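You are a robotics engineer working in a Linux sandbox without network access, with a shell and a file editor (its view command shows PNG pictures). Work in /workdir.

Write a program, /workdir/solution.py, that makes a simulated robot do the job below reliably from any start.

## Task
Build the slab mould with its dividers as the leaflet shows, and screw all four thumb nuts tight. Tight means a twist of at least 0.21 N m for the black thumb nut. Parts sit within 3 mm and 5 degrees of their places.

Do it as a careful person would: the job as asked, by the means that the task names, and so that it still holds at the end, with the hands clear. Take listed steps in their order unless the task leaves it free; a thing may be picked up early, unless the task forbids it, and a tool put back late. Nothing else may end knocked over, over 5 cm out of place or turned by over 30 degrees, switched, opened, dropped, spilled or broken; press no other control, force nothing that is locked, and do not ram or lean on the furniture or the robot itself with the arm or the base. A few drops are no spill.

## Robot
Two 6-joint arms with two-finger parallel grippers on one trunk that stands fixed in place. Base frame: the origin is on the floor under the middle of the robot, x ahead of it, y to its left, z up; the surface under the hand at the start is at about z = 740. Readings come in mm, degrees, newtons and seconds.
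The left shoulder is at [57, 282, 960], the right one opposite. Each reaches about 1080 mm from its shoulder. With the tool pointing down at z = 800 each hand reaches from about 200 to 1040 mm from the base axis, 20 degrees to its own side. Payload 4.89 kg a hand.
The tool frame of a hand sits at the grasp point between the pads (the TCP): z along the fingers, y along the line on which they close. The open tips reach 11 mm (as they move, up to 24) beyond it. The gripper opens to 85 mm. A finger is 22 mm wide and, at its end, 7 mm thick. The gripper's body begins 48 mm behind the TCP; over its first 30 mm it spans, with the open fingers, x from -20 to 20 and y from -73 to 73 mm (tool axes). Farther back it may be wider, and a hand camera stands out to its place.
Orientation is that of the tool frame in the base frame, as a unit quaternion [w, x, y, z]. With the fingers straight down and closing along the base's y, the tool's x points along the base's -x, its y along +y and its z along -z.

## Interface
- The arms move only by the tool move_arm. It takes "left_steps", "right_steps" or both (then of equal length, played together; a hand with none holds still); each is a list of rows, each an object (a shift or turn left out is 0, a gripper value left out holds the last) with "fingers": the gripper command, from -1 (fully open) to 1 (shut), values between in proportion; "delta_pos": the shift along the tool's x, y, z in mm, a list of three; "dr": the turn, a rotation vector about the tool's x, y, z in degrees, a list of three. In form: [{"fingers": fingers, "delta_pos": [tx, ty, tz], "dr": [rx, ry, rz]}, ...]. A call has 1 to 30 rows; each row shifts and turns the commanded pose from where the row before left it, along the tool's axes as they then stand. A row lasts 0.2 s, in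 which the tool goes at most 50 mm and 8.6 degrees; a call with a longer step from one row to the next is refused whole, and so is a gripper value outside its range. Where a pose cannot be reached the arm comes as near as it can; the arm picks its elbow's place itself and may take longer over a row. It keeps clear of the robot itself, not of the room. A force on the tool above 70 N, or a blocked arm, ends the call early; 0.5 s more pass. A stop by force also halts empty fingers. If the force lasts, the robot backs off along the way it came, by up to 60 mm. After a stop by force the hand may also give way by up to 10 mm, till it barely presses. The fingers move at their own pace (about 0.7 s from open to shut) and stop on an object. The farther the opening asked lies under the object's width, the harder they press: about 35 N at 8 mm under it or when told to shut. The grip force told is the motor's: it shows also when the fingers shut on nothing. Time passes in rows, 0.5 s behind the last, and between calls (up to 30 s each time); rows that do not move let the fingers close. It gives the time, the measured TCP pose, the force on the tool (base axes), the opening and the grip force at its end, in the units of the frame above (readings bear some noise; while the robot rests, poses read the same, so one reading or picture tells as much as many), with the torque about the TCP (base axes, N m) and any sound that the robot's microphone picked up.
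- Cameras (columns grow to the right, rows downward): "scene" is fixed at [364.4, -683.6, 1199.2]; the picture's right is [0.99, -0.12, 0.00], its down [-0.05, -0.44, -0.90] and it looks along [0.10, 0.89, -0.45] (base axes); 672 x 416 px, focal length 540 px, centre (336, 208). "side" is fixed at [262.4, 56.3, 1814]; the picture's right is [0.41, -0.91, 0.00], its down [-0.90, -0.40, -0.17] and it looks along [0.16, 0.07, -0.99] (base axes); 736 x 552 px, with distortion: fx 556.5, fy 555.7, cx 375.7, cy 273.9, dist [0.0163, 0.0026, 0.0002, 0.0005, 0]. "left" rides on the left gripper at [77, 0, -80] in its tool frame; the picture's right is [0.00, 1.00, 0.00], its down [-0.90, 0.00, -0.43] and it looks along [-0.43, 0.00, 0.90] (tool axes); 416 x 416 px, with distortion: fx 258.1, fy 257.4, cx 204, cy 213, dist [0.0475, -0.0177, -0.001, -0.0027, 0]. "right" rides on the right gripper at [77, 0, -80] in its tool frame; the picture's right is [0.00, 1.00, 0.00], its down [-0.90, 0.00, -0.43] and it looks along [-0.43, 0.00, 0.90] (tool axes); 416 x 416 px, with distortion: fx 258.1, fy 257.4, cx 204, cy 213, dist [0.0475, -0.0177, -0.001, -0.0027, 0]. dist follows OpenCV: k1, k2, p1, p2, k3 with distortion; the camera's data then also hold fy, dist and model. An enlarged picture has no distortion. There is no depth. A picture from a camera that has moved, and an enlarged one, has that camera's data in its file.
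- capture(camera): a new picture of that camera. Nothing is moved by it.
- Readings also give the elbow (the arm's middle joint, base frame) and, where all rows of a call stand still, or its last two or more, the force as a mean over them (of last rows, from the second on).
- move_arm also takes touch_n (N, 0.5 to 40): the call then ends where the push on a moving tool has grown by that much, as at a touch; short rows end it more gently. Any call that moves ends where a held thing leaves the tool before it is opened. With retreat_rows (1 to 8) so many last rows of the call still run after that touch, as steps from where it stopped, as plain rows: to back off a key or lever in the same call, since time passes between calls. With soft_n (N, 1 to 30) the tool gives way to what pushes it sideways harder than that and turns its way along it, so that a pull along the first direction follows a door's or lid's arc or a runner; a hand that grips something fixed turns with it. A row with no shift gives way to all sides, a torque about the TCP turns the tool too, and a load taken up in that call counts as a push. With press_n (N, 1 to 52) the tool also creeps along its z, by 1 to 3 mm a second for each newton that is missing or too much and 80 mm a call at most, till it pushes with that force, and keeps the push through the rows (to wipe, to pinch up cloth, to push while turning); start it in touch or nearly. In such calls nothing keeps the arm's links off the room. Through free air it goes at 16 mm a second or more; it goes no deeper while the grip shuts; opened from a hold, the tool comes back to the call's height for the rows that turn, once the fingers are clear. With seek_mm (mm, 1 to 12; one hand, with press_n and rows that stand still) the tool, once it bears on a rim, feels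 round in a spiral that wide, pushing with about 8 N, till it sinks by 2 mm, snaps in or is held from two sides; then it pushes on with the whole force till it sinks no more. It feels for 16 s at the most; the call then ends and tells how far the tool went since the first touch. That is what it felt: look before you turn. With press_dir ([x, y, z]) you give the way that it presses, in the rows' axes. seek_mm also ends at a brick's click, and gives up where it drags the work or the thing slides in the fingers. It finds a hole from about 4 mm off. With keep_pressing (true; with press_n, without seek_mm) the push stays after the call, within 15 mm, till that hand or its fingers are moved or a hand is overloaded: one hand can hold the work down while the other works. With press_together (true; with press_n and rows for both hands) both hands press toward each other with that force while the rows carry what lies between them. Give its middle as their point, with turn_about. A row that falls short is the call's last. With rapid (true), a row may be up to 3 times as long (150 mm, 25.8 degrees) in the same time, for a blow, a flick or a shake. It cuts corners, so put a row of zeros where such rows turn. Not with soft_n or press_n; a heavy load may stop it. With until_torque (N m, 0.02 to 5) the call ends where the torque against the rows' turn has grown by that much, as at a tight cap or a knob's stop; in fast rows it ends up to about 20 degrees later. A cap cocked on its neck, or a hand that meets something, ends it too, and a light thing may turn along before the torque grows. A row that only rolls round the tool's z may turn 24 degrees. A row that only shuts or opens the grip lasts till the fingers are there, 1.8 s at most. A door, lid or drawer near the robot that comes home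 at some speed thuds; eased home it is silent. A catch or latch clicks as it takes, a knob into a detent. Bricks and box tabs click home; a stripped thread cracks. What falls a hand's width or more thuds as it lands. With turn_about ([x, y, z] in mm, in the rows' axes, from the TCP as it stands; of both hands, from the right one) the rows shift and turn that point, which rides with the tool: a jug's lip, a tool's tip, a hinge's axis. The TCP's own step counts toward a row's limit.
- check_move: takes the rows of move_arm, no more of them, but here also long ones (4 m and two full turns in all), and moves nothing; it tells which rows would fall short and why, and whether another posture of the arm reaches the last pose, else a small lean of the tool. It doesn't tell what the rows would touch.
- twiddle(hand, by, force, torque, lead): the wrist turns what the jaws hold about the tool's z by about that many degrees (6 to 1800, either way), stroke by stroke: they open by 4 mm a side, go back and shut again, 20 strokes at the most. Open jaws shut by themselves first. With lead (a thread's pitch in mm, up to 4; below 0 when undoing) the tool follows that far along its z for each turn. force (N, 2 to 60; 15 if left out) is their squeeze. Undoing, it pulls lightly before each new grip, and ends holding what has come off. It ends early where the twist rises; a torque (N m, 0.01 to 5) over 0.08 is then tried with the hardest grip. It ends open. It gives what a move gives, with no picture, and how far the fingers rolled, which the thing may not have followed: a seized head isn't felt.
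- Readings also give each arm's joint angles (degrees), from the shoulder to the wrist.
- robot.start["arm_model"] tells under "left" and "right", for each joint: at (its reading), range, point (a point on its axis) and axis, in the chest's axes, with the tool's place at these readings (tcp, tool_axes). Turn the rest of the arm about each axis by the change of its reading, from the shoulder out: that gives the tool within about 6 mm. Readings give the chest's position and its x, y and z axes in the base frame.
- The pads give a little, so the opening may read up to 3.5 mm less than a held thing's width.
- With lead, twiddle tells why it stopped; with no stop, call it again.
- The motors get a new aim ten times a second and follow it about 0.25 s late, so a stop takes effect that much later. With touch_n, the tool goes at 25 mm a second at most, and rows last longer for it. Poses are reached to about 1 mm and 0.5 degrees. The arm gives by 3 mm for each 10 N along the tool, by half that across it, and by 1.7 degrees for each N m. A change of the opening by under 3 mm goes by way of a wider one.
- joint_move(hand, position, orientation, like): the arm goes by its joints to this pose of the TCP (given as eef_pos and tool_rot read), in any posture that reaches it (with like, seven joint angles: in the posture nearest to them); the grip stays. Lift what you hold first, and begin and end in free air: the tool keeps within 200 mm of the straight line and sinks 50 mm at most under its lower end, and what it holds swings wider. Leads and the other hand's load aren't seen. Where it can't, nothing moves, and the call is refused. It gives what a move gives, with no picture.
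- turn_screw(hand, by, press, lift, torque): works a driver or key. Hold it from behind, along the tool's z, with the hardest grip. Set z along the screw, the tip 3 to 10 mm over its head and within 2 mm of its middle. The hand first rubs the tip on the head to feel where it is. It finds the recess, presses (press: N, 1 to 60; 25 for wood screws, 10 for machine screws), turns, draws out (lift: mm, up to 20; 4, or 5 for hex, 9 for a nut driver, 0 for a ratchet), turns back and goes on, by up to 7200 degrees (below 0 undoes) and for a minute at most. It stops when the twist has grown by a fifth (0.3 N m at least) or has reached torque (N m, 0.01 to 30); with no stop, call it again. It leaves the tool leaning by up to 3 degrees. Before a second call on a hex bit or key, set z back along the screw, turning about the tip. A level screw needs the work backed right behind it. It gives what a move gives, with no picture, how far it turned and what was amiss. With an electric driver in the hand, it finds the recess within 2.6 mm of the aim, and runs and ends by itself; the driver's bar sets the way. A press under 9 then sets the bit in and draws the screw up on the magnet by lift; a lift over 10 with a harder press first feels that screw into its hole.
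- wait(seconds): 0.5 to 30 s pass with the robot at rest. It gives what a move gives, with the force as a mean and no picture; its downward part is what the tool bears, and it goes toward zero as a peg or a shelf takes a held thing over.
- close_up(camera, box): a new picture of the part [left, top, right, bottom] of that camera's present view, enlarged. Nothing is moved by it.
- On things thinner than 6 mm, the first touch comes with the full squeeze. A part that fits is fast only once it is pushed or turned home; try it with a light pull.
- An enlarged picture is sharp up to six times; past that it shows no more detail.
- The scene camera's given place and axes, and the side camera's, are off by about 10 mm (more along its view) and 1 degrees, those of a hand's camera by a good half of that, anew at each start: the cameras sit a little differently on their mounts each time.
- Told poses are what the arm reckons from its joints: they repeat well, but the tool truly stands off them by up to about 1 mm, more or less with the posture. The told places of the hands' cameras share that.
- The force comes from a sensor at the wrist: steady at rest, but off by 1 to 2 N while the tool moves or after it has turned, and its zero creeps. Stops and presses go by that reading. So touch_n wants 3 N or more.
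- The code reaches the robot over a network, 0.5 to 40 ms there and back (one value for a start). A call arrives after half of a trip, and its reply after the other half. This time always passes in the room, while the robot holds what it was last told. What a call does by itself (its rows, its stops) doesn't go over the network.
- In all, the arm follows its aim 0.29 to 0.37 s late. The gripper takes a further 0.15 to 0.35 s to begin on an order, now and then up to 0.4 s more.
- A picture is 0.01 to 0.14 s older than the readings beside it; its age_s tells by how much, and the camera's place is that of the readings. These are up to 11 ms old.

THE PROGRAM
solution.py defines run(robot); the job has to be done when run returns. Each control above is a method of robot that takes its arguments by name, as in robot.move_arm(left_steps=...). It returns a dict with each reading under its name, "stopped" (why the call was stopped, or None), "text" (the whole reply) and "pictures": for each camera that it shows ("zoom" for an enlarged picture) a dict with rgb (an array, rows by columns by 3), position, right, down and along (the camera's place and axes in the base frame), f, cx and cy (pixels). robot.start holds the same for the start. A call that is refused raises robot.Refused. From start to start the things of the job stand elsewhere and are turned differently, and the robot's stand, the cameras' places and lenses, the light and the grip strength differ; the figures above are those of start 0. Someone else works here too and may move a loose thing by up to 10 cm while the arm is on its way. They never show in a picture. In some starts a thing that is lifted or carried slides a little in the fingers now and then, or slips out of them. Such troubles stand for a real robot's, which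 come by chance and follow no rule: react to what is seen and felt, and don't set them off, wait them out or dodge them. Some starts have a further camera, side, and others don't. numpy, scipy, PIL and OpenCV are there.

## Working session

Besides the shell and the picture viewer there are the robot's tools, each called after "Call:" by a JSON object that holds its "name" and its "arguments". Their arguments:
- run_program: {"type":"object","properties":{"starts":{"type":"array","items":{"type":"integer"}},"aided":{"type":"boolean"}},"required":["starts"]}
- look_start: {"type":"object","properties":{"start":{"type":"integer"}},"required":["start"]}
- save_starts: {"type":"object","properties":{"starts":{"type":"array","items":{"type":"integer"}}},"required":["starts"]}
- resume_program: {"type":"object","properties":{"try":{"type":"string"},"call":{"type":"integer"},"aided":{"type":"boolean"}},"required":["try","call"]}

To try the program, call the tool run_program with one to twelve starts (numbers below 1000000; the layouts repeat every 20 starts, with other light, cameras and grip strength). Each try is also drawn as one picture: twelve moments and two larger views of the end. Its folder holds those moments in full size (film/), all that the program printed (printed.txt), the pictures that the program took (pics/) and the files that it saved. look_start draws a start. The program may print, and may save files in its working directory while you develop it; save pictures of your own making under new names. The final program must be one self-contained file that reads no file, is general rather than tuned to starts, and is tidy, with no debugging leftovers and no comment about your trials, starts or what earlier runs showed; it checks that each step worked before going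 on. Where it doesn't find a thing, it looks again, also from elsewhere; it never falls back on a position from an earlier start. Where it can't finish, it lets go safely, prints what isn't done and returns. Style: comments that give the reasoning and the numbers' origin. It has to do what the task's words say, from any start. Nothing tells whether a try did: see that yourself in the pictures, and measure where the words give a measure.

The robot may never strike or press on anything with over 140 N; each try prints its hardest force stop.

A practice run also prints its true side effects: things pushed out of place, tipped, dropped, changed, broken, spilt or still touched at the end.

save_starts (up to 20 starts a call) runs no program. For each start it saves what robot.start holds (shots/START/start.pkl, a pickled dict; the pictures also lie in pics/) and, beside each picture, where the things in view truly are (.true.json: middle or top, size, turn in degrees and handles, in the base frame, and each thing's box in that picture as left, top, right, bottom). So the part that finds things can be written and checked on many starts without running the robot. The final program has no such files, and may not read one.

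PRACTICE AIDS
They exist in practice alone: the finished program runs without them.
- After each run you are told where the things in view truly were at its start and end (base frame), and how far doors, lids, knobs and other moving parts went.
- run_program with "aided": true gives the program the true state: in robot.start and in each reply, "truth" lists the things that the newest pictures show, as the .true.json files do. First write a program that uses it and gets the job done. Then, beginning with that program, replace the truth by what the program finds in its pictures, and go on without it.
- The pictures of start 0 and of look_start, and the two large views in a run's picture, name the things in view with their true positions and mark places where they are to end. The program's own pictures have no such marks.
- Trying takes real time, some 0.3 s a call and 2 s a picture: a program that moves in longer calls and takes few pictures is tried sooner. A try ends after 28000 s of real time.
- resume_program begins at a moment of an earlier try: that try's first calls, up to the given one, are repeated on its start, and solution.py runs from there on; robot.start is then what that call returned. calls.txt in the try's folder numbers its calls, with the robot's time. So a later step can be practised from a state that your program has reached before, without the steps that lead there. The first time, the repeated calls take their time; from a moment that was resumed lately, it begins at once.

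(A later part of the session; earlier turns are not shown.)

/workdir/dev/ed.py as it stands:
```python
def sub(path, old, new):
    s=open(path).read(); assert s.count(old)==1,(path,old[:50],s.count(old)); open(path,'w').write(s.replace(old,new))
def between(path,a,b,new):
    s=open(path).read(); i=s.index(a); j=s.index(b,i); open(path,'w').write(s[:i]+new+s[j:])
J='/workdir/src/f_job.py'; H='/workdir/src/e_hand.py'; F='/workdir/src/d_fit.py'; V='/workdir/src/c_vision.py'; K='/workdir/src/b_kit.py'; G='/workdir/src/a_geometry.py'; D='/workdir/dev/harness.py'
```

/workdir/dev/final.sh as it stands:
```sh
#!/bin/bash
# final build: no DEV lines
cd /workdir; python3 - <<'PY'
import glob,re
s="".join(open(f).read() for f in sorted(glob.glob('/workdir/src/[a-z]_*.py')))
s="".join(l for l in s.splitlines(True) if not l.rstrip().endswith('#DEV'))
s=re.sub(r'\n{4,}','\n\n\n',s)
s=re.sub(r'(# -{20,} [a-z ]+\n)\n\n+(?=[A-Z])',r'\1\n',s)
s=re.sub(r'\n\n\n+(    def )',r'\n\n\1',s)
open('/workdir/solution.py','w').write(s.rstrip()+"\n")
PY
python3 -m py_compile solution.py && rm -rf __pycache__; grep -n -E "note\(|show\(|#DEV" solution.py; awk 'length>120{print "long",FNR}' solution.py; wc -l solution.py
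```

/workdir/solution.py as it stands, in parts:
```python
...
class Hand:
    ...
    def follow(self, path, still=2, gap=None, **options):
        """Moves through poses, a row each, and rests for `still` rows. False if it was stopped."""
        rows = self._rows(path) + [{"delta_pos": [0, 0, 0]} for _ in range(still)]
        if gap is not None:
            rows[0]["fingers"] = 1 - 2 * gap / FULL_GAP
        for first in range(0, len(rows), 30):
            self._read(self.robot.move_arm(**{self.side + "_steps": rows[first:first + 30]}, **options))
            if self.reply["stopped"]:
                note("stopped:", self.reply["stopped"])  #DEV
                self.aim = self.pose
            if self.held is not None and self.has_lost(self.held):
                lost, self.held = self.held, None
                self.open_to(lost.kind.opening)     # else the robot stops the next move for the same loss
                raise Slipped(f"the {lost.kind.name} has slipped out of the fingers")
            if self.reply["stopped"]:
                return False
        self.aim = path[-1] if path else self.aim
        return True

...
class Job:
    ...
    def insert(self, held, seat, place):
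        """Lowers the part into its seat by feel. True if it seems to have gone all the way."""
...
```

```bash
cd /workdir; for s in 114 106 108 109 107 115; do echo "--- $s"; grep -E "@@|room|draw|failure|Traceback|Error|TRUE new|==|missed|stopped: [^t]" runs/040_start$s/log.txt | cut -c1-170; done
```

```text
--- 114
@@ pair [260.32 226.73 754.48 | 87.62 0.00 0.00] [314.08 174.09 754.48 | 87.39 0.00 0.00]
== draw aside [  0.         -25.71695394]
stopped: stopped in row 10 (right hand): the force on the tool changed by as much as was asked; the commanded pose now lies on the row's line, as far along as the tool go
!!TRUE new place dark batten [286.0, 225.0, 747.0] yaw -2.0 tilt 0 call 170 t 186.7
== right batten right t 186.7 grip [0.00 0.00 13.00 | 0.00 0.00 0.00]
stopped: stopped in row 6 (right hand): the force on the tool changed by as much as was asked; the commanded pose now lies on the row's line, as far along as the tool got
  room [0.72, 0.99, 0.99, 0.99, 0.63, 0.25, 0.4, 0.39] [285.84 224.72 754.48 | 87.60 0.00 0.00]
== draw aside [17.67766953 17.67766953]
stopped: stopped in row 10 (right hand): the force on the tool changed by as much as was asked; the commanded pose now lies on the row's line, as far along as the tool go
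!! failure: the fingers met something on their way to the batten
!!TRUE new place dark batten [270.0, 244.0, 747.0] yaw -2.0 tilt 0 call 197 t 235.9
== right batten right t 238.5 grip [0.00 0.00 13.00 | 0.00 0.00 0.00]
!! failure: the batten has slipped out of the fingers
missed by [-0.58 0.15 24.72 | -0.25 -0.37 0.33]
!! failure: the right arm cannot reach [269. 244. 885.]
missed by [1.30 1.00 2.40 | 0.46 0.00 -0.34]
missed by [-2.50 -0.10 0.80 | 0.12 0.23 0.34]
missed by [2.15 -0.84 2.88 | -0.22 -0.29 0.14]
missed by [-0.32 -1.07 1.65 | -0.10 -0.09 0.19]
== right batten right t 321.0 grip [0.00 0.00 13.00 | 180.00 0.00 0.00]
@@ PICKED batten [263.87 243.61 754.48 | 88.86 -0.10 -0.09] t 346.8
stopped: stopped in row 17 (right hand): the force on the tool changed by as much as was asked; the commanded pose now lies on the row's line, as far along as the tool go
@@ OK
--- 106
@@ pair [358.02 213.16 754.52 | 80.98 0.00 0.00] [285.95 86.44 754.52 | 87.29 0.00 0.00]
== draw aside [-76.44965385  16.26087354]
stopped: stopped in row 10 (left hand): the force on the tool changed by as much as was asked; the commanded pose now lies on the row's line, as far along as the tool got
!!TRUE new place dark batten [330.0, 140.0, 747.0] yaw -9.0 tilt 0 call 169 t 194.3
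== right batten left t 194.3 grip [0.00 0.00 13.00 | 0.00 0.00 0.00]
stopped: stopped in row 6 (left hand): the force on the tool changed by as much as was asked; the commanded pose now lies on the row's line, as far along as the tool got
  room [0.89, 0.56, 0.42, 0.42, 0.79, 0.99, 0.98, 0.99] [330.60 139.92 754.52 | 81.11 0.00 0.00]
== draw aside [-17.67766953 -17.67766953]
stopped: stopped in row 10 (left hand): the force on the tool changed by as much as was asked; the commanded pose now lies on the row's line, as far along as the tool got
!! failure: the fingers met something on their way to the batten
!!TRUE new place dark batten [345.0, 121.0, 747.0] yaw -9.0 tilt 0 call 197 t 246.8
== right batten left t 249.3 grip [0.00 0.00 13.00 | 0.00 0.00 0.00]
@@ PICKED batten [345.48 120.95 754.52 | 81.43 0.01 -0.08] t 270.1
stopped: stopped in row 17 (left hand): the force on the tool changed by as much as was asked; the commanded pose now lies on the row's line, as far along as the tool got
@@ OK
--- 108
@@ pair [299.58 170.24 754.56 | 79.67 0.00 0.00] [368.54 188.55 754.56 | 86.72 0.00 0.00]
== draw aside [  0.         -28.91031373]
stopped: stopped in row 10 (left hand): the force on the tool changed by as much as was asked; the commanded pose now lies on the row's line, as far along as the tool got
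!!TRUE new place dark batten [328.0, 165.0, 747.0] yaw -10.0 tilt 0 call 169 t 186.9
== right batten left t 186.9 grip [0.00 0.00 13.00 | 0.00 0.00 0.00]
stopped: stopped in row 6 (left hand): the force on the tool changed by as much as was asked; the commanded pose now lies on the row's line, as far along as the tool got
  room [0.74, 0.98, 0.92, 0.95, 0.85, 0.47, 0.36, 0.32] [327.86 165.29 754.56 | 79.61 0.00 0.00]
== draw aside [17.67766953 17.67766953]
stopped: stopped in row 10 (left hand): the force on the tool changed by as much as was asked; the commanded pose now lies on the row's line, as far along as the tool got
!! failure: the fingers met something on their way to the batten
!!TRUE new place dark batten [313.0, 186.0, 747.0] yaw -10.0 tilt 0 call 195 t 236.2
== draw aside (0, 25.0)
stopped: stopped in row 9 (left hand): the force on the tool changed by as much as was asked; the commanded pose now lies on the row's line, as far along as the tool got
!!TRUE new place dark batten [345.0, 190.0, 747.0] yaw -4.0 tilt 0 call 213 t 270.8
== right batten left t 273.4 grip [0.00 0.00 13.00 | 180.00 0.00 0.00]
stopped: stopped in row 6 (left hand): the force on the tool changed by as much as was asked; the commanded pose now lies on the row's line, as far along as the tool got
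  room [0.72, 0.29, 0.23, 0.27, 0.73, 0.99, 0.98, 0.99] [344.99 190.44 754.56 | 86.27 0.00 0.00]
== draw aside [-17.67766953 -17.67766953]
stopped: stopped in row 9 (left hand): the force on the tool changed by as much as was asked; the commanded pose now lies on the row's line, as far along as the tool got
!! failure: the fingers met something on their way to the batten
!!TRUE new place dark batten [362.0, 171.0, 747.0] yaw -4.0 tilt 0 call 246 t 337.8
== right batten left t 340.5 grip [0.00 0.00 13.00 | 180.00 0.00 0.00]
@@ PICKED batten [362.56 171.16 754.58 | 86.43 0.07 -0.13] t 366.8
stopped: stopped in row 17 (left hand): the force on the tool changed by as much as was asked; the commanded pose now lies on the row's line, as far along as the tool got
@@ OK
--- 109
missed by [1.68 0.05 0.83 | -0.04 0.09 -0.07]
@@ pair [371.97 -122.25 758.23 | 0.00 0.00 0.00] [313.87 -163.03 758.23 | 0.00 0.00 0.00]
== draw aside [-58.09532888  -8.78006608]
stopped: stopped in row 9 (left hand): the force on the tool changed by as much as was asked; the commanded pose now lies on the row's line, as far along as the tool got
!!TRUE new place black thumb nut [314.0, -132.0, 749.0] yaw -70.0 tilt 0 call 168 t 178.9
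== far left thumb nut left t 178.9 grip [0.00 0.00 12.00 | 0.00 0.00 0.00]
stopped: stopped in row 6 (left hand): the force on the tool changed by as much as was asked; the commanded pose now lies on the row's line, as far along as the tool got
  room [0.93, 1.0, 1.0, 1.0, 0.76, 0.75, 0.74, 0.76] [314.58 -131.97 758.23 | 0.00 0.00 0.00]
== draw aside [17.67766953 17.67766953]
stopped: stopped in row 9 (left hand): the force on the tool changed by as much as was asked; the commanded pose now lies on the row's line, as far along as the tool got
!! failure: the fingers met something on their way to the thumb nut
!!TRUE new place black thumb nut [332.0, -114.0, 749.0] yaw -70.0 tilt 0 call 194 t 225.9
== far left thumb nut left t 227.9 grip [0.00 0.00 12.00 | 0.00 0.00 0.00]
@@ PICKED thumb nut [332.30 -113.68 758.23 | 0.00 0.00 0.00] t 250.3
stopped: stopped in row 17 (left hand): the force on the tool changed by as much as was asked; the commanded pose now lies on the row's line, as far along as the tool got
@@ OK
--- 107
@@ pair [323.66 -66.17 758.04 | 0.00 0.00 0.00] [321.95 -123.92 758.04 | 0.00 0.00 0.00]
== draw aside [ -1.70432867 -25.7437781 ]
stopped: stopped in row 8 (left hand): the force on the tool changed by as much as was asked; the commanded pose now lies on the row's line, as far along as the tool got
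== far left thumb nut left t 177.1 grip [0.00 0.00 12.00 | 0.00 0.00 0.00]
stopped: stopped in row 6 (left hand): the force on the tool changed by as much as was asked; the commanded pose now lies on the row's line, as far along as the tool got
  room [0.94, 1.0, 1.0, 1.0, 0.95, 0.77, 0.73, 0.76] [322.55 -91.56 758.04 | 0.00 0.00 0.00]
== draw aside [17.67766953 17.67766953]
stopped: stopped in row 8 (left hand): the force on the tool changed by as much as was asked; the commanded pose now lies on the row's line, as far along as the tool got
!! failure: the fingers met something on their way to the thumb nut
== far left thumb nut left t 229.1 grip [0.00 0.00 12.00 | 0.00 0.00 0.00]
@@ PICKED thumb nut [340.00 -73.77 758.04 | 0.00 0.00 0.00] t 245.8
stopped: stopped in row 17 (left hand): the force on the tool changed by as much as was asked; the commanded pose now lies on the row's line, as far along as the tool got
@@ OK
--- 115
@@ pair [298.89 -118.11 758.28 | 0.00 0.00 0.00] [232.56 -143.77 758.28 | 0.00 0.00 0.00]
== draw aside [-66.33739631   6.33135551]
stopped: stopped in row 8 (left hand): the force on the tool changed by as much as was asked; the commanded pose now lies on the row's line, as far along as the tool got
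== far left thumb nut left t 184.3 grip [0.00 0.00 12.00 | 0.00 0.00 0.00]
stopped: stopped in row 5 (left hand): the force on the tool changed by as much as was asked; the commanded pose now lies on the row's line, as far along as the tool got
  room [0.95, 1.0, 0.73, 0.31, 0.13, 0.08, 0.45, 0.78] [235.41 -111.02 758.28 | 0.00 0.00 0.00]
== draw aside [17.67766953 17.67766953]
stopped: stopped in row 8 (left hand): the force on the tool changed by as much as was asked; the commanded pose now lies on the row's line, as far along as the tool got
!! failure: the fingers met something on their way to the thumb nut
== far left thumb nut left t 231.7 grip [0.00 0.00 12.00 | 0.00 0.00 0.00]
@@ PICKED thumb nut [253.57 -94.00 758.28 | 0.00 0.00 0.00] t 251.2
stopped: stopped in row 17 (left hand): the force on the tool changed by as much as was asked; the commanded pose now lies on the row's line, as far along as the tool got
@@ OK
```

```bash
cd /workdir; grep -n -A22 "t 238.5" runs/040_start114/log.txt | cut -c1-170
python3 - <<'PY'
import sys; sys.path.insert(0,'/workdir/dev')
from ed import *
sub(H,'''                lost, self.held = self.held, None
''','''                lost, self.held, self.aim = self.held, None, self.pose
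''')
PY
dev/final.sh; python3 dev/unused.py; diff solution_039.py.bak solution.py; python3 -m pyflakes solution.py 2>&1 | head
```

```text
28:== right batten right t 238.5 grip [0.00 0.00 13.00 | 0.00 0.00 0.00]
29-  sight [0.18 0.03 0.00 | -0.02 0.00 0.00] 0.97 0.98 g -0.17 gap 35.6
30-  align 1 0.54
31-  sight [-0.13 0.13 0.00 | -0.00 0.00 -0.00] 0.83 1.00 g -0.16 gap 28.0
32-  in hand [-0.16 0.13 -13.52 | 0.00 0.38 0.00]
33-!! failure: the batten has slipped out of the fingers
34-missed by [-0.58 0.15 24.72 | -0.25 -0.37 0.33]
35-!! failure: the right arm cannot reach [269. 244. 885.]
36-missed by [1.30 1.00 2.40 | 0.46 0.00 -0.34]
37-missed by [-2.50 -0.10 0.80 | 0.12 0.23 0.34]
38-missed by [2.15 -0.84 2.88 | -0.22 -0.29 0.14]
39-guesses batten [(0.91, 316.0, 174.0, 755.0), (0.9, 266.0, 246.0, 755.0), (0.58, 214.0, -424.0, 755.0)]
40-missed by [-0.32 -1.07 1.65 | -0.10 -0.09 0.19]
41-inspect batten [266.00 246.00 754.48 | 88.00 0.00 0.00] -> [264.00 241.00 754.48 | 88.00 0.00 0.00] [0.87, 0.32]
42-  fits [263.45 243.93 753.06 | 88.83 0.00 0.00] along 1.00 across 1.00 g -0.00 [(np.float64(1.0), np.float64(1.0), 753)]
43-== right batten right t 321.0 grip [0.00 0.00 13.00 | 180.00 0.00 0.00]
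44-  sight [-0.37 -0.37 0.00 | 0.09 0.00 0.00] 1.00 1.00 g -0.29 gap 36.4
45-  align 0 0.50
46-  sight [0.27 0.11 -0.00 | -0.00 0.00 -0.00] 1.00 1.00 g -0.37 gap 28.0
47-  in hand [-0.46 -0.11 -13.43 | 180.00 0.15 0.00]
48-@@ PICKED batten [263.87 243.61 754.48 | 88.86 -0.10 -0.09] t 346.8
49-  align 1 0.40
50-stopped: stopped in row 17 (right hand): the force on the tool changed by as much as was asked; the commanded pose now lies on the row's line, as far along as the tool
1835 solution.py
unused top ['run']
unused attrs []
undefined? misses {'liner', 'sightings'}
undefined? measure {'what', 'outline', 'self', 'views'}
undefined? numbers {'self'}
undefined? stretch {'guess', 'self', 'seats'}
undefined? bare {'ground', 'view', 'place', 'kind', 'half'}
27a28,31
> class Crowded(Trouble):
>     """The fingers found no room beside a part."""
> 
> 
678c682
<                 lost, self.held = self.held, None
---
>                 lost, self.held, self.aim = self.held, None, self.pose
829a834
> DRAW = 25.0                 # how far a part is slid to make room: twice what a finger needs
1308,1310c1313,1315
<     def draw_aside(self, hand, place, by):
<         """Slides a part along its own y, with the fingertips on its top."""
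<         self.move(hand, pose(*place[:2, 3], self.clear, wrap(yaw_of(place) + 90, 180)), gap=40)
---
>     def draw_aside(self, hand, kind, place, by):
>         """Slides a part by (x, y) in its own frame, with the fingertips on its top."""
>         self.move(hand, pose(*place[:2, 3], self.clear, wrap(yaw_of(place) + 90, 180)), gap=min(40, kind.length / 4))
1314c1319
<             hand.follow([pressed] + hand.line(pressed, shifted(pressed, *by * place[:2, 1]), speed=4))
---
>             hand.follow([pressed] + hand.line(pressed, shifted(pressed, *place[:2, :2] @ by), speed=4))
1316a1322,1339
>     def make_room(self, hand, kind, place):
>         """Slides a part away from its neighbours, to where the most bare table shows round it."""
>         self.free_hands()
>         if (goal := self.viewpoint(hand, kind, place)) is None:
>             return
>         self.move(hand, goal, gap=FULL_GAP)
>         view, half = hand.look(), np.array([kind.length, kind.width]) / 2
>         # A finger needs 11 mm beside the part, and 3 mm more where it thickens.
>         ground = np.stack(np.meshgrid(*[np.arange(-size - 14, size + 15, 2) for size in half]), axis=-1)
> 
>         def bare(by):
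>             rgb = view.colours(apply(place, np.dstack([ground + by, np.full(ground.shape[:2], -kind.rest)])))
>             uncovered = np.any(np.abs(ground + by) > half + 3, axis=-1)
>             return np.mean(likeness(rgb, "table")[uncovered] > 0.5)
> 
>         shifts = [DRAW * np.array([math.cos(turn), math.sin(turn)]) for turn in np.radians(range(0, 360, 45))]
>         self.draw_aside(hand, kind, place, max(shifts, key=bare))
> 
1347c1370
<             raise Trouble(f"the fingers met something on their way to the {kind.name}")
---
>             raise Crowded(f"the fingers met something on their way to the {kind.name}")
1417c1440
<         self.draw_aside(self.use(hand, place), place, math.copysign(25, left - right))
---
>         self.draw_aside(self.use(hand, place), kind, place, (0, math.copysign(DRAW, left - right)))
1674c1697,1698
<             self.draw_aside(self.use(hand, place), place, math.copysign(22, -apply(inv(place), self.mould[:3, 3])[1]))
---
>             away = math.copysign(DRAW, -apply(inv(place), self.mould[:3, 3])[1])
>             self.draw_aside(self.use(hand, place), kind, place, (0, away))
1686c1710,1715
<         held = self.pick(hand, kind, place, grip)
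---
>         try:
>             held = self.pick(hand, kind, place, grip)
>         except Crowded:
>             if kind in (BATTEN, NUT) and not self.perched(kind, place[:3, 3]):      # taller parts would tip over
>                 self.make_room(hand, kind, place)
>             raise
python3.13: No module named pyflakes
```

```bash
cd /workdir; cp solution.py solution_041.py.bak; cp -r src src_041; md5sum solution.py
```

```text
0bdf56ca61c6edd416ace1bd3b528131  solution.py
```

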